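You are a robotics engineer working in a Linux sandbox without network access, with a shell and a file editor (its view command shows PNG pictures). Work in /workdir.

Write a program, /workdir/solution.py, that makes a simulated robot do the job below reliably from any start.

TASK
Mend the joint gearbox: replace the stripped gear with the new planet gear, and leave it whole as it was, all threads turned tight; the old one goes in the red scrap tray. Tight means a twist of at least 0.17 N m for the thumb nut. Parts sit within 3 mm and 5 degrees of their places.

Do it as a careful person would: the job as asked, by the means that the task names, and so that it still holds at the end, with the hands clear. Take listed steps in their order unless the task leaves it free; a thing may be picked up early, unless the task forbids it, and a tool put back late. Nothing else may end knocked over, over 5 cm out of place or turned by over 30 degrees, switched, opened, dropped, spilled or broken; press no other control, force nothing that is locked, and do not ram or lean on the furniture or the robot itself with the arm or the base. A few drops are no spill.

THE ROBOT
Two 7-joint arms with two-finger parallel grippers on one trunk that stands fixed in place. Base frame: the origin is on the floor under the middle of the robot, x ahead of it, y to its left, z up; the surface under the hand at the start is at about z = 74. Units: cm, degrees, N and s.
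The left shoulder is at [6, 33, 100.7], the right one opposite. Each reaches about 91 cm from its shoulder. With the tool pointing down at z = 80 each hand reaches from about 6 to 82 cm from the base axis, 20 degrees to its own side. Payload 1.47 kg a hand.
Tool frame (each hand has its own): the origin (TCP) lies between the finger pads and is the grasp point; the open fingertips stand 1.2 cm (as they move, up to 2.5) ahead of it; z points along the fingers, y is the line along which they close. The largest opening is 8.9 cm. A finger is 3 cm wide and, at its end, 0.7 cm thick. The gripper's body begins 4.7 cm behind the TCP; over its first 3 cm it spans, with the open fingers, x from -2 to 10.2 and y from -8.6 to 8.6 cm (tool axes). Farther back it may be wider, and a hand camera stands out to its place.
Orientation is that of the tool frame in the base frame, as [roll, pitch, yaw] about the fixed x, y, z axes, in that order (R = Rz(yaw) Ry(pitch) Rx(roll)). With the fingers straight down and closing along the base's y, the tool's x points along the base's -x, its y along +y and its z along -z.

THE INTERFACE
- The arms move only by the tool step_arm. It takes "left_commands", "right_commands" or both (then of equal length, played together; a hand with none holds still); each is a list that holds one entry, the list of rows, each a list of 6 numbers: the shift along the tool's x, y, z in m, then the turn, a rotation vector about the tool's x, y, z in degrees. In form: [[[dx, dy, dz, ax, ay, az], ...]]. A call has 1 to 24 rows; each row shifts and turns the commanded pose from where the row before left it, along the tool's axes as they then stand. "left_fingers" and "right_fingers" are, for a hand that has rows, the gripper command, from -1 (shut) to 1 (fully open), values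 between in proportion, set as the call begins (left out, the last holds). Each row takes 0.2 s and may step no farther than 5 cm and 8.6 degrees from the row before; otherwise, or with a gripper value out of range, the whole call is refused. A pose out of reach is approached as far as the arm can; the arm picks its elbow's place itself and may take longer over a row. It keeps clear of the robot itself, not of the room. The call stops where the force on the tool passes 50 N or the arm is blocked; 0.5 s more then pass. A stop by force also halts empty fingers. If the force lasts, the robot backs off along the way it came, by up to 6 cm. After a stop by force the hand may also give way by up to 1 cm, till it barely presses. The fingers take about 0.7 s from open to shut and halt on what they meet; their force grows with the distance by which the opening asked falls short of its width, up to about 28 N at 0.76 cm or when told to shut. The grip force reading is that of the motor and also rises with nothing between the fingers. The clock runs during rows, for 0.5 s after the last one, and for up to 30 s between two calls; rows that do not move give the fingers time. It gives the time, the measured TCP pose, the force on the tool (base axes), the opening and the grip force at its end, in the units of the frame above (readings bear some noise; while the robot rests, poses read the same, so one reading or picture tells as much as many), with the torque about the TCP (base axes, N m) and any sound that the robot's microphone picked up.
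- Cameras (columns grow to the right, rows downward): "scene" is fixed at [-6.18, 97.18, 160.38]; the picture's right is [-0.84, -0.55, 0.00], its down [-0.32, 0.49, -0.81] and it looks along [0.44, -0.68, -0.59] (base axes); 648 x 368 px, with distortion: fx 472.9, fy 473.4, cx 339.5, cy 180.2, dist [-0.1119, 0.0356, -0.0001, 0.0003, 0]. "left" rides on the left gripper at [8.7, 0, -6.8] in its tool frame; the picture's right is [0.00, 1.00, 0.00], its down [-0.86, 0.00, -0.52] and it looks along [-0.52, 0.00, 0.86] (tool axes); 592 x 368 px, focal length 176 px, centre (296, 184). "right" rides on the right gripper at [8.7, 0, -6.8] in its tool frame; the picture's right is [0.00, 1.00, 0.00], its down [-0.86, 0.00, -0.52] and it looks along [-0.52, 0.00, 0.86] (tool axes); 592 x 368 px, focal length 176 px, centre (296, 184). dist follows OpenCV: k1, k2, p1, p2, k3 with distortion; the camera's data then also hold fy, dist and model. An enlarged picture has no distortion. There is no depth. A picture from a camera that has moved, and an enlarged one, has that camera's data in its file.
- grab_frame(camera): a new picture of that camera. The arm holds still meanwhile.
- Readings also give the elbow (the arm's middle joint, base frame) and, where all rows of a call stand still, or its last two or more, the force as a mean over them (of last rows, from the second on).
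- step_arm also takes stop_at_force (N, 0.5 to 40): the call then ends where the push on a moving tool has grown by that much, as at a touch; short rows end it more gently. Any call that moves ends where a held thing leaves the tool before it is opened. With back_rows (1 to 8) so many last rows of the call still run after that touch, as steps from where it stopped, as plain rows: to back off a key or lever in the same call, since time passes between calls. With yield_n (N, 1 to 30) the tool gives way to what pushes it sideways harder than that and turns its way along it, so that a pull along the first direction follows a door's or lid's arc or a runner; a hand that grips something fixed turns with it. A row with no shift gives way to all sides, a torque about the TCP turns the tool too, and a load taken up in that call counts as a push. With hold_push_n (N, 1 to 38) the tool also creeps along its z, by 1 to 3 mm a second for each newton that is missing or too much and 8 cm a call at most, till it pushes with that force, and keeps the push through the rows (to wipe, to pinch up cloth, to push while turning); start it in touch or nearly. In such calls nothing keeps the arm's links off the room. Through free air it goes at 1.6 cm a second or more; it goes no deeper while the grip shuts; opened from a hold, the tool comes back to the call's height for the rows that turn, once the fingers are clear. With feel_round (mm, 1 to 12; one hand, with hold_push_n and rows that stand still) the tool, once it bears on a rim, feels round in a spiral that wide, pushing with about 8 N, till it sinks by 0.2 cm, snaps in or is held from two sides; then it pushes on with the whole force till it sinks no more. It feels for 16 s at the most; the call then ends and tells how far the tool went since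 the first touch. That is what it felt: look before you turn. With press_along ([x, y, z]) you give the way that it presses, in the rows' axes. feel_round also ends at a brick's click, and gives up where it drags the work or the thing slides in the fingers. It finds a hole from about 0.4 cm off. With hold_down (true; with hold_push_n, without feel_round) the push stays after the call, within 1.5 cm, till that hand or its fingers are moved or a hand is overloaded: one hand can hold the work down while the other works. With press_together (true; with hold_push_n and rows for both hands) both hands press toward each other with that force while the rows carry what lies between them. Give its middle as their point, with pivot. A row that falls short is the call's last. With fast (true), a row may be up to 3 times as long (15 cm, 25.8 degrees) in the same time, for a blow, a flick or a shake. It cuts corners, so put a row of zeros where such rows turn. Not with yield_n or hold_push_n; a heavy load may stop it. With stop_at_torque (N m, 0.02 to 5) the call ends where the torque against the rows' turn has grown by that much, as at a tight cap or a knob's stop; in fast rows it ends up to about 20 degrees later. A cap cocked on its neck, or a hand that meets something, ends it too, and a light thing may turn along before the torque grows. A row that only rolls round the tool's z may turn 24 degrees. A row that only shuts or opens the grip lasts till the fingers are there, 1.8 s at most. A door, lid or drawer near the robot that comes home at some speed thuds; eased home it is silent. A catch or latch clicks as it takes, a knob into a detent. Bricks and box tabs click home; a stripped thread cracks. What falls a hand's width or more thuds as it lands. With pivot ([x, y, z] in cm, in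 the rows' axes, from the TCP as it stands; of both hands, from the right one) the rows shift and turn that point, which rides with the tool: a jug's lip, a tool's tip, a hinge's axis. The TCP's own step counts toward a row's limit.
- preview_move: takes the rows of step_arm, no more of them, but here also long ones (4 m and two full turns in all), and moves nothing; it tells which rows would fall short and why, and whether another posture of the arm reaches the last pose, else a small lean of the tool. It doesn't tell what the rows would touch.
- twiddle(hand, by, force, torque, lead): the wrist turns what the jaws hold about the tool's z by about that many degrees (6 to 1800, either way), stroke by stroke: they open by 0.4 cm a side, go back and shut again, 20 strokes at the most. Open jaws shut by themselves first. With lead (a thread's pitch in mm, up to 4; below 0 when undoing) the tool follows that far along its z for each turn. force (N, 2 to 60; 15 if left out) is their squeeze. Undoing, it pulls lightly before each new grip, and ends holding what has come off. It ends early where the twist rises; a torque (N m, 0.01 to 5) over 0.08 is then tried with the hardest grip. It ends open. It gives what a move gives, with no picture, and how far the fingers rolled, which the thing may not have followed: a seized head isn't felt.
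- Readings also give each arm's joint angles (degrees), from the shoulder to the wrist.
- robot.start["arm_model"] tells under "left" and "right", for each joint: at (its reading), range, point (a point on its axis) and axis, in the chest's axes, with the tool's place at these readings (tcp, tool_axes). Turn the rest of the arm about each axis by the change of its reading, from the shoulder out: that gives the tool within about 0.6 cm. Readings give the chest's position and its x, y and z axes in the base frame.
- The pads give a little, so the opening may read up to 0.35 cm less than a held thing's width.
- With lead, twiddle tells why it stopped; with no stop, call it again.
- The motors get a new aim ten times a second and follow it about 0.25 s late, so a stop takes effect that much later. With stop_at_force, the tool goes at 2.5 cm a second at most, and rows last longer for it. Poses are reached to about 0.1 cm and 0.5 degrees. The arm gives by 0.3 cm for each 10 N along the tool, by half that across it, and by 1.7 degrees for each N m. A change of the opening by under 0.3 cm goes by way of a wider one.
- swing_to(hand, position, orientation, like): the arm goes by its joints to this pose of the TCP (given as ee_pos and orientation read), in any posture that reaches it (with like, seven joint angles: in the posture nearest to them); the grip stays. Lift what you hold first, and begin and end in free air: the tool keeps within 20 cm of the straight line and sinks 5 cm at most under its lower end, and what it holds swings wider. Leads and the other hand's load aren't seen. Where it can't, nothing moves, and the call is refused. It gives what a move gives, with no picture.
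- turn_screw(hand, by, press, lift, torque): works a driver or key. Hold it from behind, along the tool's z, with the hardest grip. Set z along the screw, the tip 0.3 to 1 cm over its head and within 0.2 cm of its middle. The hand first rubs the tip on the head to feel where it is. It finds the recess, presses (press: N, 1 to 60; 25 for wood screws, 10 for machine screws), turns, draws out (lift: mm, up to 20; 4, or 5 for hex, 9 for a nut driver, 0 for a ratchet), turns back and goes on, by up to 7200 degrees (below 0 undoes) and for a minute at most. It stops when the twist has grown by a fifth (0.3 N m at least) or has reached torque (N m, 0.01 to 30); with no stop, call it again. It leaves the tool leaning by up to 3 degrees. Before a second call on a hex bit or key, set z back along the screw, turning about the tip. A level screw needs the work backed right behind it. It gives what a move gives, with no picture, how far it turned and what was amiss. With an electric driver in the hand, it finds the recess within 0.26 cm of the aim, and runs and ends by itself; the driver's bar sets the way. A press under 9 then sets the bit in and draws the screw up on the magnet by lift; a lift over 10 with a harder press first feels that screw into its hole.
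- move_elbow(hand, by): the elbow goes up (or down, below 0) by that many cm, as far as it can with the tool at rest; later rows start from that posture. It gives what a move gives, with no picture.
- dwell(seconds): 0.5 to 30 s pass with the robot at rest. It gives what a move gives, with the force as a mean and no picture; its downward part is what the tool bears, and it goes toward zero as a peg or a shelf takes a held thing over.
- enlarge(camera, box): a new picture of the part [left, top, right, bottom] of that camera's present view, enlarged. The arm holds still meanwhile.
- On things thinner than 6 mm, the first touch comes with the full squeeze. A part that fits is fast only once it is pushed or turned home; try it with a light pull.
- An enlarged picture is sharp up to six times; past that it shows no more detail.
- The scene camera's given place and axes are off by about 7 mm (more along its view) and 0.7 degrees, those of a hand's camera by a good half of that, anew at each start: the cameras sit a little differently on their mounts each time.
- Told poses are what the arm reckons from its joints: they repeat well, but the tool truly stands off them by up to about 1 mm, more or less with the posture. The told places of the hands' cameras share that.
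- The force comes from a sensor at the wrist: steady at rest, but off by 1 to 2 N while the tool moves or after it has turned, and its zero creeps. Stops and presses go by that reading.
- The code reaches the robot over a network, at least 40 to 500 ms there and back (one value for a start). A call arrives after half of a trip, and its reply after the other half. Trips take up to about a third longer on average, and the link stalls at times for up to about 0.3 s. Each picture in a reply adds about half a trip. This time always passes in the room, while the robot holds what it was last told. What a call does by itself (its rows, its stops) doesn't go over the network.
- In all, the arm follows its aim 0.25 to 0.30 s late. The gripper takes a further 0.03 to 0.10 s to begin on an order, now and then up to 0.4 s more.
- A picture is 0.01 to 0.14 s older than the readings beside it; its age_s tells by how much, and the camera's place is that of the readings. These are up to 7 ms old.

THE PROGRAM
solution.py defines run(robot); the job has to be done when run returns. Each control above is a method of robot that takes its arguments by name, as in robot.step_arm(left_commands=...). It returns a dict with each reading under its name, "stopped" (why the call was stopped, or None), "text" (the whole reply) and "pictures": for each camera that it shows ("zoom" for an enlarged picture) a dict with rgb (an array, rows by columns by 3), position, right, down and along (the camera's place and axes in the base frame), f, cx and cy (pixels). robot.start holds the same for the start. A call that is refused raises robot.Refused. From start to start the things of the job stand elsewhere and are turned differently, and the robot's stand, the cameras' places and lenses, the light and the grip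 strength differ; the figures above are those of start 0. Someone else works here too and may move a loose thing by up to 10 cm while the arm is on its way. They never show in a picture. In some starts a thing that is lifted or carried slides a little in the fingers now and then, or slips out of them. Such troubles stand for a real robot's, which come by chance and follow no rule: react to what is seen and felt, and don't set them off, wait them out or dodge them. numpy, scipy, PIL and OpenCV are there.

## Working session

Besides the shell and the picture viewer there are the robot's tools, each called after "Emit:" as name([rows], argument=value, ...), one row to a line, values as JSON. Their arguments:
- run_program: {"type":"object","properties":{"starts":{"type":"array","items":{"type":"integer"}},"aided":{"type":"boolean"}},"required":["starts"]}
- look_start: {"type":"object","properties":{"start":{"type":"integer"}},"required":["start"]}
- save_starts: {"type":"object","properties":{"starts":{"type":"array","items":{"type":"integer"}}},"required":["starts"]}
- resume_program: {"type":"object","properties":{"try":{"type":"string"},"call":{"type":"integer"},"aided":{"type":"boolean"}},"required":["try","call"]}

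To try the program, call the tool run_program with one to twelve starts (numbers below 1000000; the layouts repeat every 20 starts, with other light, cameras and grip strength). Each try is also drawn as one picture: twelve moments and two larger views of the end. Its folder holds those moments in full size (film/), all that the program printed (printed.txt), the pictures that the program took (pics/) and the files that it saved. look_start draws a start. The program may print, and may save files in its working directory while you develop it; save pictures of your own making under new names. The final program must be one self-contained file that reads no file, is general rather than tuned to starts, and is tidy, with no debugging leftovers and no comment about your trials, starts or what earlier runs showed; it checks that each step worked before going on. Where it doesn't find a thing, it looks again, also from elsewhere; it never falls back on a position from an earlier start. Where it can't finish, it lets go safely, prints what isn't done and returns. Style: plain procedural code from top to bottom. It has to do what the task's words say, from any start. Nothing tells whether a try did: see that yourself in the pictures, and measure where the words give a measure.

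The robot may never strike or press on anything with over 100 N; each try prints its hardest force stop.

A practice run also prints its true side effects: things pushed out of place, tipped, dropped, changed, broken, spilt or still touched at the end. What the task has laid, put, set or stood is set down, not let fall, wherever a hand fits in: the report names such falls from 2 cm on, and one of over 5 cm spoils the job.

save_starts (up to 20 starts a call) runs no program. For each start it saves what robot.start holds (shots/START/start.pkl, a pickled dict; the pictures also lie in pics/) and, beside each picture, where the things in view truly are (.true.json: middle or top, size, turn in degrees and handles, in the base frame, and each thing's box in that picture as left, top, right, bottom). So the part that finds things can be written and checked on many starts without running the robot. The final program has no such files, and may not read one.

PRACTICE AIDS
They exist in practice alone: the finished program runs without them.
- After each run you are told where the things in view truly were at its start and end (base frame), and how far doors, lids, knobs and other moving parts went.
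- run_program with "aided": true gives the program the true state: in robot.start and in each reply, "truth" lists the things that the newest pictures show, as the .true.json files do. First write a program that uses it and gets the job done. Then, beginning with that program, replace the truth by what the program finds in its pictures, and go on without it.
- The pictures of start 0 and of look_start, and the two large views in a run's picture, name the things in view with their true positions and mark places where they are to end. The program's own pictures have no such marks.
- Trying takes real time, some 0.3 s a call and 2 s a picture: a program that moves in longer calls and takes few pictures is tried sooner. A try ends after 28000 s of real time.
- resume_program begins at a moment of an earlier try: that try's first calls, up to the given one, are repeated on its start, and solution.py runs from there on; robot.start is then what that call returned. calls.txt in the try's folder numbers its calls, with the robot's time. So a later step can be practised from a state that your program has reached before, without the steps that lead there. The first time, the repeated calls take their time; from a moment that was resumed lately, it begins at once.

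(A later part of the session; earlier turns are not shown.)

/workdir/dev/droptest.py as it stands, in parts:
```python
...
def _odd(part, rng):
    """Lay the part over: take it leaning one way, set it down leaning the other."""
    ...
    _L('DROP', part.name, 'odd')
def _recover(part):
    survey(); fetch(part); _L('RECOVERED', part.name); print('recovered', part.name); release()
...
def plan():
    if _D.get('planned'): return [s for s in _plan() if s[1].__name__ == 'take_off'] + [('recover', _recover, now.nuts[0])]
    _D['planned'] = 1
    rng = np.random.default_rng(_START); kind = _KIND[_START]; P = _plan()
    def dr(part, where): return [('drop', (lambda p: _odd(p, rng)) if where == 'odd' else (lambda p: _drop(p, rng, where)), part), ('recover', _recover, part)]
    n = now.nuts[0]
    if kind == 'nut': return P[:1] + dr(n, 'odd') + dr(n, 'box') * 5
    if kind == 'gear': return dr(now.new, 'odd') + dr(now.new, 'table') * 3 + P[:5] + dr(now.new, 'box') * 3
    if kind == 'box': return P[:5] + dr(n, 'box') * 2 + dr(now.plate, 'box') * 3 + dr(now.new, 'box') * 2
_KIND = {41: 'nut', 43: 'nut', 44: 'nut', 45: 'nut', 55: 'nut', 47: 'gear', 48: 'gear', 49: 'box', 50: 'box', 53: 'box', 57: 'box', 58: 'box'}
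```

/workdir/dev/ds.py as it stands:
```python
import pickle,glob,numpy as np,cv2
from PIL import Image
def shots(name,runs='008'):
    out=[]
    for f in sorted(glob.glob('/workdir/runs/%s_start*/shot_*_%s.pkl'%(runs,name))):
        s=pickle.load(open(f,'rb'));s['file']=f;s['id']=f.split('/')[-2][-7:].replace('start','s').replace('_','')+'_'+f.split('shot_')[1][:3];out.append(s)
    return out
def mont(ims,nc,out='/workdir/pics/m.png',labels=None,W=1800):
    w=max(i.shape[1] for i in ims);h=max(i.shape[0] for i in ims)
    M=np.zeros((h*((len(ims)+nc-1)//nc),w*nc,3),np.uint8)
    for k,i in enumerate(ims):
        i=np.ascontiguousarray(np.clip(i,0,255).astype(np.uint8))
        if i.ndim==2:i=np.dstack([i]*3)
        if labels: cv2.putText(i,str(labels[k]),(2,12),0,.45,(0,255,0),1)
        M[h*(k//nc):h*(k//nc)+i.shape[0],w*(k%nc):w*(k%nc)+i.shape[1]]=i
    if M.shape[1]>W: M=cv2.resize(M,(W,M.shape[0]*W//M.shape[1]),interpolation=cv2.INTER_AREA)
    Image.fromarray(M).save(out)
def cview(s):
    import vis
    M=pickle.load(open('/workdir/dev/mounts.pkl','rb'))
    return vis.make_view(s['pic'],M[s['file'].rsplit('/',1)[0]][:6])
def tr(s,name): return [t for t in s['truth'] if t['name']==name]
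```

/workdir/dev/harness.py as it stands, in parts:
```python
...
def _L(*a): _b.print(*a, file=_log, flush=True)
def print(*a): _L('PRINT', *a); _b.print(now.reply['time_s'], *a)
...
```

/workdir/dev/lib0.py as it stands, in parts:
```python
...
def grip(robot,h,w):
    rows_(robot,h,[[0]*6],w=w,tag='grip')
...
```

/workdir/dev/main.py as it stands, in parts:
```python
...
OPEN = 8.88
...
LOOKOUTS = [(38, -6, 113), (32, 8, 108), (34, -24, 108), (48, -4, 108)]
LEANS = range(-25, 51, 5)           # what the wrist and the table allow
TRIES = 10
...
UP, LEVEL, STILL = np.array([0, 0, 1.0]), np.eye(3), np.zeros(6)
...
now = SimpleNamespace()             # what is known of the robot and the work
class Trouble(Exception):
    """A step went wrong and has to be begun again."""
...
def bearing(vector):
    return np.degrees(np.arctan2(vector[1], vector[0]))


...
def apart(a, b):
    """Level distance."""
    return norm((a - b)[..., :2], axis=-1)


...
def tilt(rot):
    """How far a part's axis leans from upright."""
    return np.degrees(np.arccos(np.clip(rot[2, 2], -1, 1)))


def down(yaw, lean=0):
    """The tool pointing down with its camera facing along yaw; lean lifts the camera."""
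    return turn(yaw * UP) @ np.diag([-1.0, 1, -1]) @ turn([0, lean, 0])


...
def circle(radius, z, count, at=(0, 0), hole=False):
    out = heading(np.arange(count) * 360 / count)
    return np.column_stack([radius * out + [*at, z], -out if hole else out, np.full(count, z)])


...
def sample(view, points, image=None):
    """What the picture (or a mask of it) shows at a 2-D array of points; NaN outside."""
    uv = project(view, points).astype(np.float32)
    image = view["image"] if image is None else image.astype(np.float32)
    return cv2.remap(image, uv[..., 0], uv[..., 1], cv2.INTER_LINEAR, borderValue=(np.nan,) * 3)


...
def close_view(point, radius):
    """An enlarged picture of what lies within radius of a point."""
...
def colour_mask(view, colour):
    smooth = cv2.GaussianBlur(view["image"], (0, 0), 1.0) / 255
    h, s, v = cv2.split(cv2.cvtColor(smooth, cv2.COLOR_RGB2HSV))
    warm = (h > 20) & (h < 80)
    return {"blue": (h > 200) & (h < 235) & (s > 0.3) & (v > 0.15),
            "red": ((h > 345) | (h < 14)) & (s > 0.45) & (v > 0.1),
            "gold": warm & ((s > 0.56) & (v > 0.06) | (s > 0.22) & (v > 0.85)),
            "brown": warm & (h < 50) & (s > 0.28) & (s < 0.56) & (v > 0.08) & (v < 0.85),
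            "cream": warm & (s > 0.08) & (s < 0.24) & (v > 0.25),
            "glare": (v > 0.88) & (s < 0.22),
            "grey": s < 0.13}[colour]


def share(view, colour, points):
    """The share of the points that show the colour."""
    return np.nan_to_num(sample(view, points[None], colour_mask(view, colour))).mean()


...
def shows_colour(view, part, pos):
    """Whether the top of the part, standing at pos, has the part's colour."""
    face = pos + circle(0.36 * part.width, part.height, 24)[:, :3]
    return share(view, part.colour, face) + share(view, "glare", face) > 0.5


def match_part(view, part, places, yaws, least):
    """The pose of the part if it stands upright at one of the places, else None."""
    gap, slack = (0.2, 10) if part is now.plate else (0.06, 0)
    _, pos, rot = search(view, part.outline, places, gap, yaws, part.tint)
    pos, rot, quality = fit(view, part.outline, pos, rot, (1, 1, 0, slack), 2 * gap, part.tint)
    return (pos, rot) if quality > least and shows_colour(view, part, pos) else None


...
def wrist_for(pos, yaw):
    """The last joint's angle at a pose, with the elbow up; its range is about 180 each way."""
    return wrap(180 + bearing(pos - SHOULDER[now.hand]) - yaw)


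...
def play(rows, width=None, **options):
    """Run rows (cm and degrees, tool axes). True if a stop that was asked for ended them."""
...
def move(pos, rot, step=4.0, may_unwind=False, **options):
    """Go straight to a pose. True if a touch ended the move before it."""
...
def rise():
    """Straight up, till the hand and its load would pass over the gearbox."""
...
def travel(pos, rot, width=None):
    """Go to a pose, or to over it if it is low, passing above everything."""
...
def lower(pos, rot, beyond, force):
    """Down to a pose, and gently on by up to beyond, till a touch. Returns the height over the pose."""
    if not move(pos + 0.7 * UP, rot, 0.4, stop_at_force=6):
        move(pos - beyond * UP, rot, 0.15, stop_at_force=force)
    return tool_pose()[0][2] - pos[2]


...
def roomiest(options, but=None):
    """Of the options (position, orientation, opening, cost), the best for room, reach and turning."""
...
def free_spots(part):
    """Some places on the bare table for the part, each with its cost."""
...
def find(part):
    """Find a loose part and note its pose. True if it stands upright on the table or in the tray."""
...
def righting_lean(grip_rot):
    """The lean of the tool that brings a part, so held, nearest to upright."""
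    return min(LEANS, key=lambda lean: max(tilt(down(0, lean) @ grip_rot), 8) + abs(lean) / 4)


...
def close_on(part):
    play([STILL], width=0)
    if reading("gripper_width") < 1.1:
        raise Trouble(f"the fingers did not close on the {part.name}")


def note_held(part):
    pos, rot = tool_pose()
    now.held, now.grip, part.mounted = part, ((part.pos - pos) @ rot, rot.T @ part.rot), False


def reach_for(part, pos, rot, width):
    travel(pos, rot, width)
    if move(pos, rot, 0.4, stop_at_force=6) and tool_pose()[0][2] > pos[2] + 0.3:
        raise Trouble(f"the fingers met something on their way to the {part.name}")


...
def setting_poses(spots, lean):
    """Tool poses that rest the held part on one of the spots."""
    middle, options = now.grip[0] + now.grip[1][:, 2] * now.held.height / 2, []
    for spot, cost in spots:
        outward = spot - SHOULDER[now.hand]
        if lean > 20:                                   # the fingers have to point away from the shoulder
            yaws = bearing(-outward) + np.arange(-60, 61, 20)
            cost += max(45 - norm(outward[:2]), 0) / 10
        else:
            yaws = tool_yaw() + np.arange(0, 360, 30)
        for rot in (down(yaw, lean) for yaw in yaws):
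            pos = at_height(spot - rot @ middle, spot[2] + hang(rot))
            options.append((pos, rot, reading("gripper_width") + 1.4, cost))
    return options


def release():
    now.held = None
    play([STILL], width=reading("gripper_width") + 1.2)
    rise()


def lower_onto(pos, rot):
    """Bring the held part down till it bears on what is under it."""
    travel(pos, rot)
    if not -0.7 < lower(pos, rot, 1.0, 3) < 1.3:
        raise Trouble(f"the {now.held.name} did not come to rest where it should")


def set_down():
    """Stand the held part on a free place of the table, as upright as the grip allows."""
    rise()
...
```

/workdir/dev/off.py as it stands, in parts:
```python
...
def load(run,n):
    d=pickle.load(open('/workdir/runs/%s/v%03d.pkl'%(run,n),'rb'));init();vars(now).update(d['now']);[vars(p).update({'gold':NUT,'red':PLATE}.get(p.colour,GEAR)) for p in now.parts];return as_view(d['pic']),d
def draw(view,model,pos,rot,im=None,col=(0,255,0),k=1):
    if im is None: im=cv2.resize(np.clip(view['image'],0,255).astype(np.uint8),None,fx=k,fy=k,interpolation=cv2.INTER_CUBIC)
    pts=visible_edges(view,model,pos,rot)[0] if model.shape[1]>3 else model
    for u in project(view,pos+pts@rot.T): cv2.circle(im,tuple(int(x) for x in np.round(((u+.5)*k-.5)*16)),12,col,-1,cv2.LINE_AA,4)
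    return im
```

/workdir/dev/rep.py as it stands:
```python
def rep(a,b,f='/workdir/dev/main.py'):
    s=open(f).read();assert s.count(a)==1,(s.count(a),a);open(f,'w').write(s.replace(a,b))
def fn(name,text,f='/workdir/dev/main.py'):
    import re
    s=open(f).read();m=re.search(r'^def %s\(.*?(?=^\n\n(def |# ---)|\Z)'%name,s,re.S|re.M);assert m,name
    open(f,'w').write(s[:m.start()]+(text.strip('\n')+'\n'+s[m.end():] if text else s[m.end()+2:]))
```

```bash
cd /workdir/dev && cat > t2.py <<'E'
from off import *
import re,os
ims=[];L=[]
rows=[]
for r in sorted(glob.glob('/workdir/runs/01[0-2]_start*')):
    pic=None
    for l in open(r+'/log.txt'):
        if 'PIC' in l: pic=int(l.split()[1])
        m=re.match(r'<+ fit \(\[([^]]*)\].*,([0-9.]+)\)$',l)
        if m and float(m.group(2))>0.6:
            pos=np.array(m.group(1).split(),float)
            if abs(pos[2]-74)>0.01: continue
            v,d=load(r.split('/')[-1],pic)
            if not any(t['name']=='planet gear' and apart(np.array(t['centre']),pos)<0.3 for t in d['truth']): continue
            face=pos+circle(0.36*2.2,2.6,24)[:,:3]
            hsv=cv2.cvtColor(sample(v,face[None],cv2.GaussianBlur(v['image'],(0,0),1.0))/255,cv2.COLOR_RGB2HSV)[0]
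            sh=share(v,'cream',face)+share(v,'glare',face)
            rows.append((sh,r[-11:],pic,np.median(hsv,0)))
            if sh<0.7 and len(ims)<6: ims.append(draw(v,face-pos,pos,LEVEL)); L.append(r[-2:]+' %d'%pic)
rows.sort(key=lambda r:r[0])
print(len(rows))
for r in rows[:14]: print(*r)
print(np.percentile([r[3] for r in rows],[0,5,50,95,100],axis=0))
mont(ims,3,labels=L,W=1200)
E
python3 t2.py
```

```text
173
0.25 012_start48 151 [39.07  0.12  0.2 ]
0.29166666 012_start48 99 [36.62  0.13  0.21]
0.29166666 012_start48 147 [39.16  0.12  0.23]
0.37939453 012_start48 141 [40.43  0.12  0.24]
0.39322916 012_start48 149 [37.91  0.12  0.23]
0.41666666 012_start48 108 [38.4   0.12  0.23]
0.45833334 012_start48 143 [38.68  0.12  0.24]
0.45833334 012_start48 145 [39.34  0.12  0.24]
0.5119629 012_start48 118 [40.32  0.12  0.25]
0.6666667 012_start48 97 [39.16  0.13  0.28]
0.7073161 012_start48 106 [38.64  0.12  0.29]
0.7083333 012_start48 163 [39.68  0.13  0.29]
0.7314046 012_start48 165 [38.48  0.13  0.33]
0.75 012_start48 101 [39.69  0.14  0.29]
[[33.83  0.1   0.2 ]
 [38.58  0.11  0.27]
 [41.05  0.13  0.63]
 [46.2   0.14  0.95]
 [47.    0.15  1.05]]
```

View /workdir/pics/m.png

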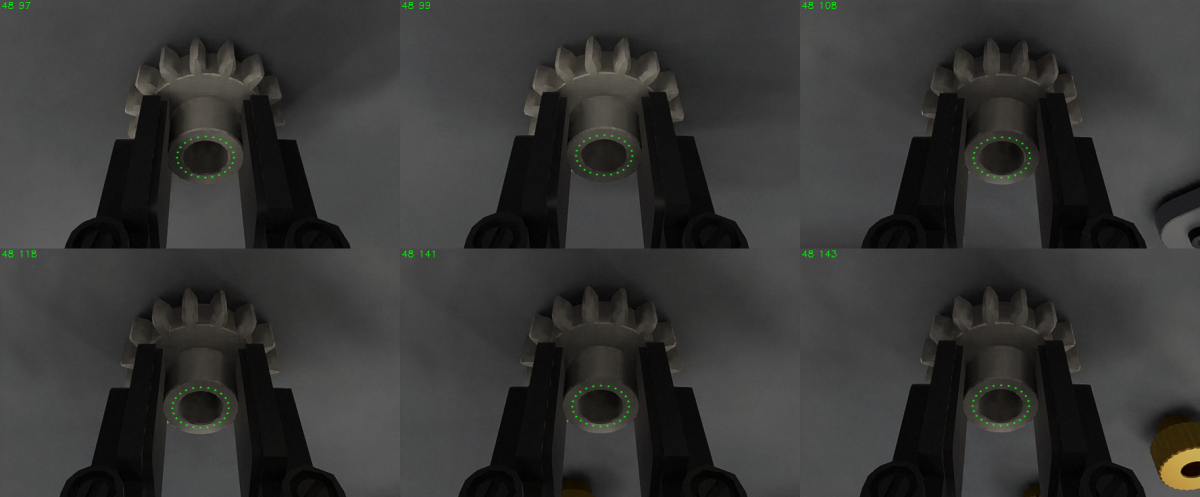

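```bash
cd /workdir/dev && grep -B1 "PRINT.*come to rest" ../runs/012_start5[03]/log.txt | grep lower | awk '{print $NF}' | tr '\n' ' '; python3 - <<'E'
from rep import *
rep('(s < 0.24) & (v > 0.25)','(s < 0.24) & (v > 0.15)')
rep("if quality > least and shows_colour(view, part, pos) else None","if quality > least and (part is now.held or shows_colour(view, part, pos)) else None")
rep("LEANS = range(-25, 51, 5) ","LEANS = range(-25, 71, 5) ")
rep("max(tilt(down(0, lean) @ grip_rot), 8) + abs(lean) / 4","max(tilt(down(0, lean) @ grip_rot), 12) + abs(lean) / 4")
rep('''            yaws = bearing(-outward) + np.arange(-60, 61, 20)
            cost += max(45 - norm(outward[:2]), 0) / 10
''','''            yaws = bearing(-outward) + np.arange(-45, 46, 15)
            cost += max(20 + lean / 2 - norm(outward[:2]), 0) / 10 + 0.2 * now.random.random()
''')
fn('lower_onto','''
def lower_onto(pos, rot):
    """Bring the held part down till it bears on what is under it."""
    travel(pos, rot)
    doubt = 1.3 if now.grip[1][2, 2] < -0.99 else 2 * now.held.radius
    if lower(pos, rot, 3.0, 3) > doubt:
        now.bare &= apart(now.map, pos) > 3
        raise Trouble(f"the {now.held.name} met something on its way down")
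''')
D='/workdir/dev/droptest.py'
rep("dr(n, 'odd') + dr(n, 'box') * 5","dr(n, 'odd') + dr(n, 'flip') + dr(n, 'box') + dr(n, 'flip')",D)
rep("dr(now.new, 'table') * 3 + P[:5] + dr(now.new, 'box') * 3","dr(now.new, 'flip')",D)
rep("(lambda p: _odd(p, rng)) if where == 'odd' else","(lambda p: _odd(p, rng)) if where == 'odd' else (lambda p: _flip(p, rng)) if where == 'flip' else",D)
rep("def _recover(part):",'''def _flip(part, rng):
    find(part)
    r = roomiest([(part.pos + (part.height - 0.4) * UP - 2.1 * down(y, -25)[:, 2], down(y, -25), part.width + 1.2, 0) for y in range(0, 360, 20)], part)
    reach_for(part, *r); close_on(part); note_held(part); rise()
    pos, rot, _ = roomiest(setting_poses(free_spots(part), 70), part)
    travel(pos, rot); move(pos + 2.5 * UP, rot, 0.4, stop_at_force=6); now.held = None; play([STILL] * 4, width=OPEN); rise()
    _L('DROP', part.name, 'flip')
def _tight(nut):
    pos = nut.pos + nut.grip * UP
    reach_for(nut, pos, down(wrist_for(pos, 0)), nut.width + 1)
    close_on(nut); _L('TIGHT'); close_view(nut.pos, 3)
    for a in [-3, -3, -4, -10, -20, -30] + [10] * 3 + [4] * 16: play([[0, 0, 0, 0, 0, a / 2]] * 2 + [STILL] * 3)
    close_view(nut.pos, 3); _L('TIGHTEND'); release()
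def _recover(part):''',D)
rep("    if kind == 'box':","    if kind == 'tight': return [('t', _tight, n)] + P[:1] + [('on', put_on, n), ('t', _tight, n)]\n    if kind == 'plate': return P[:4] + dr(now.plate, 'flip') + dr(now.plate, 'box') * 3\n    if kind == 'box':",D)
open(D,'a').write("_KIND.update({61: 'tight', 62: 'tight', 63: 'tight', 50: 'plate', 53: 'plate'})\n")
E
cat main.py harness.py droptest.py > ../solution.py; python3 -c "import main"
```

```text
-0.70 -0.70 -0.72 -0.73 -0.72 -0.74 -0.74 -0.73 -0.78 -0.76 -0.77 -0.75 -0.77 -0.78 -0.89 -0.97 -0.98 -0.97 -0.96 -0.98 
```

Emit:
run_program(starts=[41,43,55,48,50,53,61,62,63], aided=true)

```text
start 41: the program ran to its end; ended at 1149 s after 516 calls; force stops 0; side effects: none; picture: runs/013_start41/film.png
truly, at the start (base frame, cm): joint motor middle [36.5, -3.5, 78.2], turned -81.0 degrees; ring gear middle [36.5, -3.5, 78.9], turned 9.0 degrees; sun gear middle [36.5, -3.5, 79.6], turned -81.0 degrees; planet gear middle [40.5, -2.9, 79.6], turned 9.0 degrees; planet gear middle [50.7, -22.7, 75.3], turned -2.0 degrees; planet gear middle [35.0, -7.3, 79.6], turned -111.0 degrees; keeper plate middle [37.5, -3.3, 81.9], turned -81.0 degrees; thumb nut middle [40.5, -2.9, 82.4], turned -81.0 degrees; thumb nut middle [34.0, -0.3, 82.4], turned -81.0 degrees; thumb nut middle [35.0, -7.2, 82.4], turned -81.0 degrees; stripped gear middle [34.0, -0.4, 79.6], turned 129.0 degrees; red scrap tray top [46.5, 15.5, 74.4], turned -90.0 degrees; scrap tray middle [46.5, 15.5, 75.5], turned -90.0 degrees; red plug middle [33.2, -36.9, 74.7], turned 0.0 degrees; orange plug middle [39.4, -36.9, 74.7], turned 0.0 degrees; black plug middle [27.0, -36.9, 74.6], turned 0.0 degrees
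truly, at the end (base frame, cm): joint motor middle [36.5, -3.5, 78.2], turned -81.0 degrees; ring gear middle [36.5, -3.5, 78.9], turned 9.0 degrees; sun gear middle [36.5, -3.5, 79.6], turned -81.0 degrees; planet gear middle [40.5, -2.9, 79.6], turned 9.0 degrees; planet gear middle [50.7, -22.7, 75.3], turned -2.0 degrees; planet gear middle [35.0, -7.3, 79.6], turned -111.0 degrees; keeper plate middle [37.5, -3.3, 81.9], turned -81.0 degrees; thumb nut middle [19.3, 17.1, 74.9], turned 11.0 degrees; thumb nut middle [34.0, -0.3, 82.4], turned -81.0 degrees; thumb nut middle [35.0, -7.2, 82.4], turned -81.0 degrees; stripped gear middle [34.0, -0.4, 79.6], turned 129.0 degrees; red scrap tray top [46.5, 15.5, 74.4], turned -90.0 degrees; red plug middle [33.2, -36.9, 74.7], turned 0.0 degrees; black plug middle [27.0, -36.9, 74.6], turned 0.0 degrees; orange plug middle [39.4, -36.9, 74.7], turned 0.0 degrees
394.3 recovered first thumb nut
419.8 Trying to drop: the first thumb nut slipped out of the fingers.
488.3 recovered first thumb nut
748.1 recovered first thumb nut
836.5 Trying to recover: the arm does not get to its pose.
869.0 Trying to recover: the arm does not get to its pose.
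902.0 Trying to recover: the arm does not get to its pose.
932.7 Trying to recover: the arm does not get to its pose.
967.7 Trying to recover: the arm does not get to its pose.
1003.2 Trying to recover: the arm does not get to its pose.
1034.0 Trying to recover: the arm does not get to its pose.
1070.6 Trying to recover: the arm does not get to its pose.
1104.1 Trying to recover: the arm does not get to its pose.
1140.1 Trying to recover: the arm does not get to its pose.
1148.9 Not done: recover

start 43: the program ran to its end; ended at 930 s after 398 calls; force stops 0; side effects: none; picture: runs/013_start43/film.png
truly, at the start (base frame, cm): joint motor middle [50.2, -4.7, 78.2], turned -62.0 degrees; ring gear middle [50.2, -4.7, 78.9], turned 28.0 degrees; sun gear middle [50.2, -4.7, 79.6], turned -62.0 degrees; planet gear middle [53.8, -2.7, 79.6], turned 28.0 degrees; planet gear middle [48.7, -26.8, 75.3], turned 119.0 degrees; planet gear middle [50.1, -8.7, 79.6], turned -92.0 degrees; keeper plate middle [51.1, -4.2, 81.9], turned -62.0 degrees; thumb nut middle [53.8, -2.7, 82.4], turned -62.0 degrees; thumb nut middle [46.8, -2.5, 82.4], turned -62.0 degrees; thumb nut middle [50.1, -8.7, 82.4], turned -62.0 degrees; stripped gear middle [46.8, -2.6, 79.6], turned 148.0 degrees; red scrap tray top [51.5, 15.5, 74.4], turned -90.0 degrees; scrap tray middle [51.5, 15.5, 75.5], turned -90.0 degrees; orange plug middle [44.4, -36.9, 74.7], turned 0.0 degrees; red plug middle [38.2, -36.9, 74.7], turned 0.0 degrees; black plug middle [32.0, -36.9, 74.6], turned 0.0 degrees
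truly, at the end (base frame, cm): joint motor middle [50.2, -4.7, 78.2], turned -62.0 degrees; ring gear middle [50.2, -4.7, 78.9], turned 28.0 degrees; sun gear middle [50.2, -4.7, 79.6], turned -62.0 degrees; planet gear middle [53.8, -2.7, 79.6], turned 28.0 degrees; planet gear middle [48.7, -26.8, 75.3], turned 119.0 degrees; planet gear middle [50.1, -8.7, 79.6], turned -92.0 degrees; keeper plate middle [51.1, -4.2, 81.9], turned -62.0 degrees; thumb nut middle [32.6, 14.3, 74.9], turned -109.0 degrees; thumb nut middle [46.7, -2.5, 82.4], turned -62.0 degrees; thumb nut middle [50.1, -8.7, 82.4], turned -62.0 degrees; stripped gear middle [46.8, -2.6, 79.6], turned 148.0 degrees; red scrap tray top [51.5, 15.5, 74.4], turned -90.0 degrees; black plug middle [32.0, -36.9, 74.6], turned 0.0 degrees; red plug middle [38.2, -36.9, 74.7], turned 0.0 degrees; orange plug middle [44.4, -36.9, 74.7], turned 0.0 degrees
284.6 recovered first thumb nut
603.1 recovered first thumb nut
727.5 recovered first thumb nut
917.6 recovered first thumb nut
930.2 The gearbox is mended.

start 55: the program ran to its end; ended at 880 s after 395 calls; force stops 0; side effects: gb nut0 is still touched; picture: runs/013_start55/film.png
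truly, at the start (base frame, cm): joint motor middle [55.7, 6.1, 78.2], turned -97.0 degrees; ring gear middle [55.7, 6.1, 78.9], turned -7.0 degrees; sun gear middle [55.7, 6.1, 79.6], turned -97.0 degrees; planet gear middle [59.7, 5.6, 79.6], turned -7.0 degrees; planet gear middle [51.6, -8.2, 75.3], turned 8.0 degrees; planet gear middle [53.3, 2.8, 79.6], turned -127.0 degrees; keeper plate middle [56.7, 5.9, 81.9], turned -97.0 degrees; thumb nut middle [59.7, 5.6, 82.4], turned -97.0 degrees; thumb nut middle [54.1, 9.8, 82.4], turned -97.0 degrees; thumb nut middle [53.3, 2.8, 82.4], turned -97.0 degrees; stripped gear middle [54.1, 9.7, 79.6], turned 113.0 degrees; red scrap tray top [51.5, 25.5, 74.4], turned -90.0 degrees; orange plug middle [44.4, -26.9, 74.7], turned 0.0 degrees; red plug middle [38.2, -26.9, 74.7], turned 0.0 degrees; black plug middle [32.0, -26.9, 74.6], turned 0.0 degrees; gearbox leaflet middle [77.4, -1.2, 87.3], turned -91.0 degrees
truly, at the end (base frame, cm): joint motor middle [55.7, 6.1, 78.2], turned -97.0 degrees; ring gear middle [55.7, 6.1, 78.9], turned -7.0 degrees; sun gear middle [55.7, 6.1, 79.6], turned -97.0 degrees; planet gear middle [59.7, 5.6, 79.6], turned -7.0 degrees; planet gear middle [51.6, -8.2, 75.3], turned 8.0 degrees; planet gear middle [53.3, 2.8, 79.6], turned -127.0 degrees; keeper plate middle [56.7, 5.9, 81.9], turned -97.0 degrees; thumb nut middle [35.7, 12.3, 77.9], turned -34.0 degrees; thumb nut middle [54.1, 9.8, 82.4], turned -97.0 degrees; thumb nut middle [53.3, 2.8, 82.4], turned -97.0 degrees; stripped gear middle [54.1, 9.7, 79.6], turned 113.0 degrees; red scrap tray top [51.5, 25.5, 74.4], turned -90.0 degrees; scrap tray middle [51.5, 25.5, 75.5], turned -90.0 degrees; black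 plug middle [32.0, -26.9, 74.6], turned 0.0 degrees; red plug middle [38.2, -26.9, 74.7], turned 0.0 degrees; orange plug middle [44.4, -26.9, 74.7], turned 0.0 degrees
345.2 recovered first thumb nut
462.9 Trying to recover: stopped in row 6 (left hand): the arm was blocked (forearm on something outside); the commanded pose is now the measured one.
478.1 Trying to recover: stopped in row 5 (left hand): the arm was blocked (forearm on something outside); the commanded pose is now the measured one.
492.6 Trying to recover: stopped in row 7 (left hand): the arm was blocked (forearm on something outside); the commanded pose is now the measured one.
507.1 Trying to recover: stopped in row 6 (left hand): the arm was blocked (forearm on something outside); the commanded pose is now the measured one.
513.0 Trying to recover: the first thumb nut slipped out of the fingers.
705.6 Trying to recover: the arm does not get to its pose.
718.2 Trying to recover: the arm does not get to its pose.
729.5 Trying to recover: the arm does not get to its pose.
741.7 Trying to recover: the arm does not get to its pose.
755.1 Trying to recover: the arm does not get to its pose.
769.7 Trying to take the hand away: the arm does not get to its pose.
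784.9 Trying to take the hand away: the arm does not get to its pose.
796.7 Trying to take the hand away: the arm does not get to its pose.
807.0 Trying to take the hand away: the arm does not get to its pose.
818.8 Trying to take the hand away: the arm does not get to its pose.
830.4 Trying to take the hand away: the arm does not get to its pose.
842.9 Trying to take the hand away: the arm does not get to its pose.
853.9 Trying to take the hand away: the arm does not get to its pose.
865.3 Trying to take the hand away: the arm does not get to its pose.
879.5 Trying to take the hand away: stopped in row 8 (right hand): the arm was blocked (forearm on something outside); the commanded pose is now the measured one.
879.5 Not done: recover; drop; recover; drop; recover

start 48: the program ran to its end; ended at 1294 s after 546 calls; force stops 0; side effects: none; picture: runs/013_start48/film.png
truly, at the start (base frame, cm): joint motor middle [51.6, -14.5, 78.2], turned -98.0 degrees; ring gear middle [51.6, -14.5, 78.9], turned -8.0 degrees; sun gear middle [51.6, -14.5, 79.6], turned -98.0 degrees; planet gear middle [55.6, -15.1, 79.6], turned -8.0 degrees; planet gear middle [32.8, -19.3, 75.3], turned 140.0 degrees; planet gear middle [49.1, -17.8, 79.6], turned -128.0 degrees; keeper plate middle [52.6, -14.7, 81.9], turned -98.0 degrees; thumb nut middle [55.6, -15.1, 82.4], turned -98.0 degrees; thumb nut middle [50.0, -10.8, 82.4], turned -98.0 degrees; thumb nut middle [49.1, -17.7, 82.4], turned -98.0 degrees; stripped gear middle [50.1, -10.9, 79.6], turned 112.0 degrees; red scrap tray top [31.4, -4.9, 74.4], turned -44.0 degrees; scrap tray middle [31.4, -4.9, 75.5], turned -44.0 degrees; red plug middle [33.2, -41.9, 74.7], turned 0.0 degrees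; orange plug middle [39.4, -41.9, 74.7], turned 0.0 degrees; black plug middle [27.0, -41.9, 74.6], turned 0.0 degrees
truly, at the end (base frame, cm): joint motor middle [51.6, -14.5, 78.2], turned -98.0 degrees; ring gear middle [51.6, -14.5, 78.9], turned -8.0 degrees; sun gear middle [51.6, -14.5, 79.6], turned -98.0 degrees; planet gear middle [55.6, -15.1, 79.6], turned -8.0 degrees; planet gear middle [62.9, 7.0, 75.3], turned 114.0 degrees; planet gear middle [49.1, -17.8, 79.6], turned -128.0 degrees; keeper plate middle [52.6, -14.7, 81.9], turned -98.0 degrees; thumb nut middle [55.6, -15.1, 82.4], turned -98.0 degrees; thumb nut middle [50.0, -10.8, 82.4], turned -98.0 degrees; thumb nut middle [49.1, -17.7, 82.4], turned -98.0 degrees; stripped gear middle [50.1, -10.9, 79.6], turned 112.0 degrees; red scrap tray top [31.4, -4.9, 74.4], turned -44.0 degrees; red plug middle [33.2, -41.9, 74.7], turned 0.0 degrees; black plug middle [27.0, -41.9, 74.6], turned 0.0 degrees; orange plug middle [39.4, -41.9, 74.7], turned 0.0 degrees
808.3 Trying to recover: the arm does not get to its pose.
886.5 Trying to recover: the fingers did not close on the new gear.
1051.7 Trying to recover: the arm does not get to its pose.
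1060.9 Trying to recover: the arm does not get to its pose.
1069.8 Trying to recover: the arm does not get to its pose.
1082.9 Trying to recover: the arm does not get to its pose.
1094.4 Trying to recover: the arm does not get to its pose.
1103.6 Trying to recover: the arm does not get to its pose.
1112.4 Trying to recover: the arm does not get to its pose.
1216.3 recovered new gear
1280.6 recovered new gear
1293.5 The gearbox is mended.

start 50: the program ran to its end; ended at 1377 s after 523 calls; force stops 0; side effects: gb keeper is still touched; picture: runs/013_start50/film.png
truly, at the start (base frame, cm): joint motor middle [38.2, -15.3, 78.2], turned -64.0 degrees; ring gear middle [38.2, -15.3, 78.9], turned 26.0 degrees; sun gear middle [38.2, -15.3, 79.6], turned -64.0 degrees; planet gear middle [41.8, -13.5, 79.6], turned 26.0 degrees; planet gear middle [56.0, -24.7, 75.3], turned -120.0 degrees; planet gear middle [37.9, -19.4, 79.6], turned -94.0 degrees; keeper plate middle [39.1, -14.9, 81.9], turned -64.0 degrees; thumb nut middle [41.8, -13.5, 82.4], turned -64.0 degrees; thumb nut middle [34.8, -13.1, 82.4], turned -64.0 degrees; thumb nut middle [37.9, -19.4, 82.4], turned -64.0 degrees; stripped gear middle [34.9, -13.1, 79.6], turned 146.0 degrees; red scrap tray top [51.5, 5.5, 74.4], turned -90.0 degrees; scrap tray middle [51.5, 5.5, 75.5], turned -90.0 degrees; orange plug middle [44.4, -46.9, 74.7], turned 0.0 degrees; red plug middle [38.2, -46.9, 74.7], turned 0.0 degrees; black plug middle [32.0, -46.9, 74.6], turned 0.0 degrees
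truly, at the end (base frame, cm): joint motor middle [38.2, -15.3, 78.2], turned -64.0 degrees; ring gear middle [38.1, -15.3, 78.9], turned 26.0 degrees; sun gear middle [38.2, -15.3, 79.6], turned -65.0 degrees; planet gear middle [41.8, -13.5, 79.6], turned 27.0 degrees; planet gear middle [56.3, -24.0, 75.3], turned -149.0 degrees; planet gear middle [44.5, 7.2, 75.7], turned 122.0 degrees; keeper plate middle [56.6, -37.6, 85.1], turned 97.0 degrees; thumb nut middle [51.6, -6.1, 74.9], turned 147.0 degrees; thumb nut middle [35.1, 0.5, 74.9], turned 177.0 degrees; thumb nut middle [54.1, -12.5, 74.9], turned 117.0 degrees; stripped gear middle [34.9, -13.1, 79.6], turned 153.0 degrees; red scrap tray top [51.9, 5.5, 74.4], turned -92.0 degrees; orange plug middle [44.4, -46.9, 74.7], turned 0.0 degrees; red plug middle [38.2, -46.9, 74.7], turned 0.0 degrees; black plug middle [32.0, -46.9, 74.6], turned 0.0 degrees; gearbox leaflet middle [75.2, -17.0, 87.3], turned -92.0 degrees
550.9 recovered keeper plate
645.8 Trying to recover: the fingers met something on their way to the keeper plate.
723.7 Trying to recover: the keeper plate slipped out of the fingers.
792.6 Trying to recover: the fingers met something on their way to the keeper plate.
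902.4 recovered keeper plate
1022.0 recovered keeper plate
1249.3 Trying to recover: the fingers did not close on the keeper plate.
1338.7 Trying to recover: the keeper plate met something on its way down.
1352.3 Trying to recover: the keeper plate met something on its way down.
1362.6 Trying to recover: the keeper plate met something on its way down.
1373.2 Trying to recover: the keeper plate met something on its way down.
1376.8 Trying to recover: there is no room on the table for the keeper plate.
1376.8 Trying to recover: there is no room on the table for the keeper plate.
1376.8 Trying to recover: there is no room on the table for the keeper plate.
1376.8 Trying to recover: there is no room on the table for the keeper plate.
1376.8 Trying to recover: there is no room on the table for the keeper plate.
1376.8 Trying to take the hand away: there is no room on the table for the keeper plate.
1376.8 Trying to take the hand away: there is no room on the table for the keeper plate.
1376.8 Trying to take the hand away: there is no room on the table for the keeper plate.
1376.8 Trying to take the hand away: there is no room on the table for the keeper plate.
1376.8 Trying to take the hand away: there is no room on the table for the keeper plate.
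1376.8 Trying to take the hand away: there is no room on the table for the keeper plate.
1376.8 Trying to take the hand away: there is no room on the table for the keeper plate.
1376.8 Trying to take the hand away: there is no room on the table for the keeper plate.
1376.8 Trying to take the hand away: there is no room on the table for the keeper plate.
1376.8 Trying to take the hand away: there is no room on the table for the keeper plate.
1376.8 Not done: recover

start 53: the program ran to its end; ended at 888 s after 423 calls; force stops 0; side effects: none; picture: runs/013_start53/film.png
truly, at the start (base frame, cm): joint motor middle [44.8, -11.0, 78.2], turned -63.0 degrees; ring gear middle [44.8, -11.0, 78.9], turned 27.0 degrees; sun gear middle [44.8, -11.0, 79.6], turned -63.0 degrees; planet gear middle [48.4, -9.1, 79.6], turned 27.0 degrees; planet gear middle [61.2, -0.2, 75.3], turned -68.0 degrees; planet gear middle [44.6, -15.0, 79.6], turned -93.0 degrees; keeper plate middle [45.7, -10.5, 81.9], turned -63.0 degrees; thumb nut middle [48.4, -9.1, 82.4], turned -63.0 degrees; thumb nut middle [41.4, -8.8, 82.4], turned -63.0 degrees; thumb nut middle [44.6, -15.0, 82.4], turned -63.0 degrees; stripped gear middle [41.4, -8.8, 79.6], turned 147.0 degrees; red scrap tray top [56.5, 10.5, 74.4], turned -90.0 degrees; scrap tray middle [56.5, 10.5, 75.5], turned -90.0 degrees; black plug middle [37.0, -41.9, 74.6], turned 0.0 degrees; red plug middle [43.2, -41.9, 74.7], turned 0.0 degrees; orange plug middle [49.4, -41.9, 74.7], turned 0.0 degrees
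truly, at the end (base frame, cm): joint motor middle [44.8, -11.0, 78.2], turned -63.0 degrees; ring gear middle [44.7, -11.0, 78.9], turned 27.0 degrees; sun gear middle [44.8, -11.0, 79.6], turned -63.0 degrees; planet gear middle [48.4, -9.1, 79.6], turned 27.0 degrees; planet gear middle [61.2, -0.2, 75.3], turned -68.0 degrees; planet gear middle [44.6, -15.0, 79.6], turned -93.0 degrees; keeper plate middle [59.8, -26.1, 74.9], turned -97.0 degrees; thumb nut middle [46.4, 5.1, 74.9], turned 177.0 degrees; thumb nut middle [40.1, 4.5, 74.9], turned 179.0 degrees; thumb nut middle [39.1, -27.2, 74.9], turned 152.0 degrees; stripped gear middle [41.4, -8.8, 79.6], turned 147.0 degrees; red scrap tray top [56.5, 10.5, 74.4], turned -90.0 degrees; black plug middle [37.0, -41.9, 74.6], turned 0.0 degrees; red plug middle [43.2, -41.9, 74.7], turned 0.0 degrees; orange plug middle [49.4, -41.9, 74.7], turned 0.0 degrees
357.3 Trying to take off the third thumb nut: the third thumb nut slipped out of the fingers.
382.9 Trying to take off the keeper plate: the keeper plate slipped out of the fingers.
481.9 recovered keeper plate
576.4 recovered keeper plate
661.7 Trying to recover: the keeper plate slipped out of the fingers.
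684.3 recovered keeper plate
708.8 Trying to drop: the keeper plate slipped out of the fingers.
873.2 recovered keeper plate
887.6 The gearbox is mended.

start 61: the program ran to its end; ended at 399 s after 191 calls; force stops 0; side effects: none; picture: runs/013_start61/film.png
truly, at the start (base frame, cm): joint motor middle [36.5, -3.5, 78.2], turned -81.0 degrees; ring gear middle [36.5, -3.5, 78.9], turned 9.0 degrees; sun gear middle [36.5, -3.5, 79.6], turned -81.0 degrees; planet gear middle [40.5, -2.9, 79.6], turned 9.0 degrees; planet gear middle [50.7, -22.7, 75.3], turned -2.0 degrees; planet gear middle [35.0, -7.3, 79.6], turned -111.0 degrees; keeper plate middle [37.5, -3.3, 81.9], turned -81.0 degrees; thumb nut middle [40.5, -2.9, 82.4], turned -81.0 degrees; thumb nut middle [34.0, -0.3, 82.4], turned -81.0 degrees; thumb nut middle [35.0, -7.2, 82.4], turned -81.0 degrees; stripped gear middle [34.0, -0.4, 79.6], turned 129.0 degrees; red scrap tray top [46.5, 15.5, 74.4], turned -90.0 degrees; scrap tray middle [46.5, 15.5, 75.5], turned -90.0 degrees; orange plug middle [39.4, -36.9, 74.7], turned 0.0 degrees; red plug middle [33.2, -36.9, 74.7], turned 0.0 degrees; black plug middle [27.0, -36.9, 74.6], turned 0.0 degrees
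truly, at the end (base frame, cm): joint motor middle [36.5, -3.5, 78.2], turned -81.0 degrees; ring gear middle [36.5, -3.5, 78.9], turned 9.0 degrees; sun gear middle [36.5, -3.5, 79.6], turned -81.0 degrees; planet gear middle [40.5, -2.9, 79.6], turned 9.0 degrees; planet gear middle [50.7, -22.7, 75.3], turned -2.0 degrees; planet gear middle [35.0, -7.3, 79.6], turned -111.0 degrees; keeper plate middle [37.5, -3.3, 81.9], turned -81.0 degrees; thumb nut middle [40.5, -2.9, 82.4], turned -123.0 degrees; thumb nut middle [34.0, -0.3, 82.4], turned -81.0 degrees; thumb nut middle [35.0, -7.3, 82.4], turned -81.0 degrees; stripped gear middle [34.0, -0.4, 79.6], turned 129.0 degrees; red scrap tray top [46.5, 15.5, 74.4], turned -90.0 degrees; red plug middle [33.2, -36.9, 74.7], turned 0.0 degrees; black plug middle [27.0, -36.9, 74.6], turned 0.0 degrees; orange plug middle [39.4, -36.9, 74.7], turned 0.0 degrees
399.1 The gearbox is mended.

start 62: the program ran to its end; ended at 368 s after 190 calls; force stops 0; side effects: none; picture: runs/013_start62/film.png
truly, at the start (base frame, cm): joint motor middle [44.7, 2.2, 78.2], turned -107.0 degrees; ring gear middle [44.7, 2.2, 78.9], turned -17.0 degrees; sun gear middle [44.7, 2.2, 79.6], turned -107.0 degrees; planet gear middle [48.6, 1.0, 79.6], turned -17.0 degrees; planet gear middle [27.3, -10.0, 75.3], turned -16.0 degrees; planet gear middle [41.7, -0.5, 79.6], turned -137.0 degrees; keeper plate middle [45.7, 1.9, 81.9], turned -107.0 degrees; thumb nut middle [48.5, 1.0, 82.4], turned -107.0 degrees; thumb nut middle [43.8, 6.2, 82.4], turned -107.0 degrees; thumb nut middle [41.7, -0.5, 82.4], turned -107.0 degrees; stripped gear middle [43.8, 6.1, 79.6], turned 103.0 degrees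; red scrap tray top [46.5, 20.5, 74.4], turned -90.0 degrees; scrap tray middle [46.5, 20.5, 75.5], turned -90.0 degrees; orange plug middle [39.4, -31.9, 74.7], turned 0.0 degrees; red plug middle [33.2, -31.9, 74.7], turned 0.0 degrees; black plug middle [27.0, -31.9, 74.6], turned 0.0 degrees
truly, at the end (base frame, cm): joint motor middle [44.7, 2.2, 78.2], turned -107.0 degrees; ring gear middle [44.7, 2.2, 78.9], turned -17.0 degrees; sun gear middle [44.7, 2.2, 79.6], turned -107.0 degrees; planet gear middle [48.6, 1.0, 79.6], turned -17.0 degrees; planet gear middle [27.3, -10.0, 75.3], turned -16.0 degrees; planet gear middle [41.7, -0.6, 79.6], turned -137.0 degrees; keeper plate middle [45.7, 1.9, 81.9], turned -107.0 degrees; thumb nut middle [48.5, 1.0, 82.4], turned -165.0 degrees; thumb nut middle [43.8, 6.1, 82.4], turned -107.0 degrees; thumb nut middle [41.7, -0.6, 82.4], turned -107.0 degrees; stripped gear middle [43.8, 6.1, 79.6], turned 103.0 degrees; red scrap tray top [46.5, 20.5, 74.4], turned -90.0 degrees; red plug middle [33.2, -31.9, 74.7], turned 0.0 degrees; black plug middle [27.0, -31.9, 74.6], turned 0.0 degrees; orange plug middle [39.4, -31.9, 74.7], turned 0.0 degrees
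368.3 The gearbox is mended.

start 63: the program ran to its end; ended at 382 s after 191 calls; force stops 0; side effects: none; picture: runs/013_start63/film.png
truly, at the start (base frame, cm): joint motor middle [50.2, -4.7, 78.2], turned -62.0 degrees; ring gear middle [50.2, -4.7, 78.9], turned 28.0 degrees; sun gear middle [50.2, -4.7, 79.6], turned -62.0 degrees; planet gear middle [53.8, -2.7, 79.6], turned 28.0 degrees; planet gear middle [48.7, -26.8, 75.3], turned 119.0 degrees; planet gear middle [50.1, -8.7, 79.6], turned -92.0 degrees; keeper plate middle [51.1, -4.2, 81.9], turned -62.0 degrees; thumb nut middle [53.8, -2.7, 82.4], turned -62.0 degrees; thumb nut middle [46.8, -2.5, 82.4], turned -62.0 degrees; thumb nut middle [50.1, -8.7, 82.4], turned -62.0 degrees; stripped gear middle [46.8, -2.6, 79.6], turned 148.0 degrees; red scrap tray top [51.5, 15.5, 74.4], turned -90.0 degrees; scrap tray middle [51.5, 15.5, 75.5], turned -90.0 degrees; orange plug middle [44.4, -36.9, 74.7], turned 0.0 degrees; red plug middle [38.2, -36.9, 74.7], turned 0.0 degrees; black plug middle [32.0, -36.9, 74.6], turned 0.0 degrees
truly, at the end (base frame, cm): joint motor middle [50.2, -4.7, 78.2], turned -62.0 degrees; ring gear middle [50.2, -4.7, 78.9], turned 28.0 degrees; sun gear middle [50.2, -4.7, 79.6], turned -62.0 degrees; planet gear middle [53.8, -2.7, 79.6], turned 28.0 degrees; planet gear middle [48.7, -26.8, 75.3], turned 119.0 degrees; planet gear middle [50.1, -8.7, 79.6], turned -92.0 degrees; keeper plate middle [51.1, -4.2, 81.9], turned -62.0 degrees; thumb nut middle [53.8, -2.7, 82.4], turned -147.0 degrees; thumb nut middle [46.8, -2.5, 82.4], turned -62.0 degrees; thumb nut middle [50.1, -8.7, 82.4], turned -62.0 degrees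; stripped gear middle [46.8, -2.6, 79.6], turned 148.0 degrees; red scrap tray top [51.5, 15.5, 74.4], turned -90.0 degrees; black plug middle [32.0, -36.9, 74.6], turned 0.0 degrees; red plug middle [38.2, -36.9, 74.7], turned 0.0 degrees; orange plug middle [44.4, -36.9, 74.7], turned 0.0 degrees
381.6 The gearbox is mended.
```

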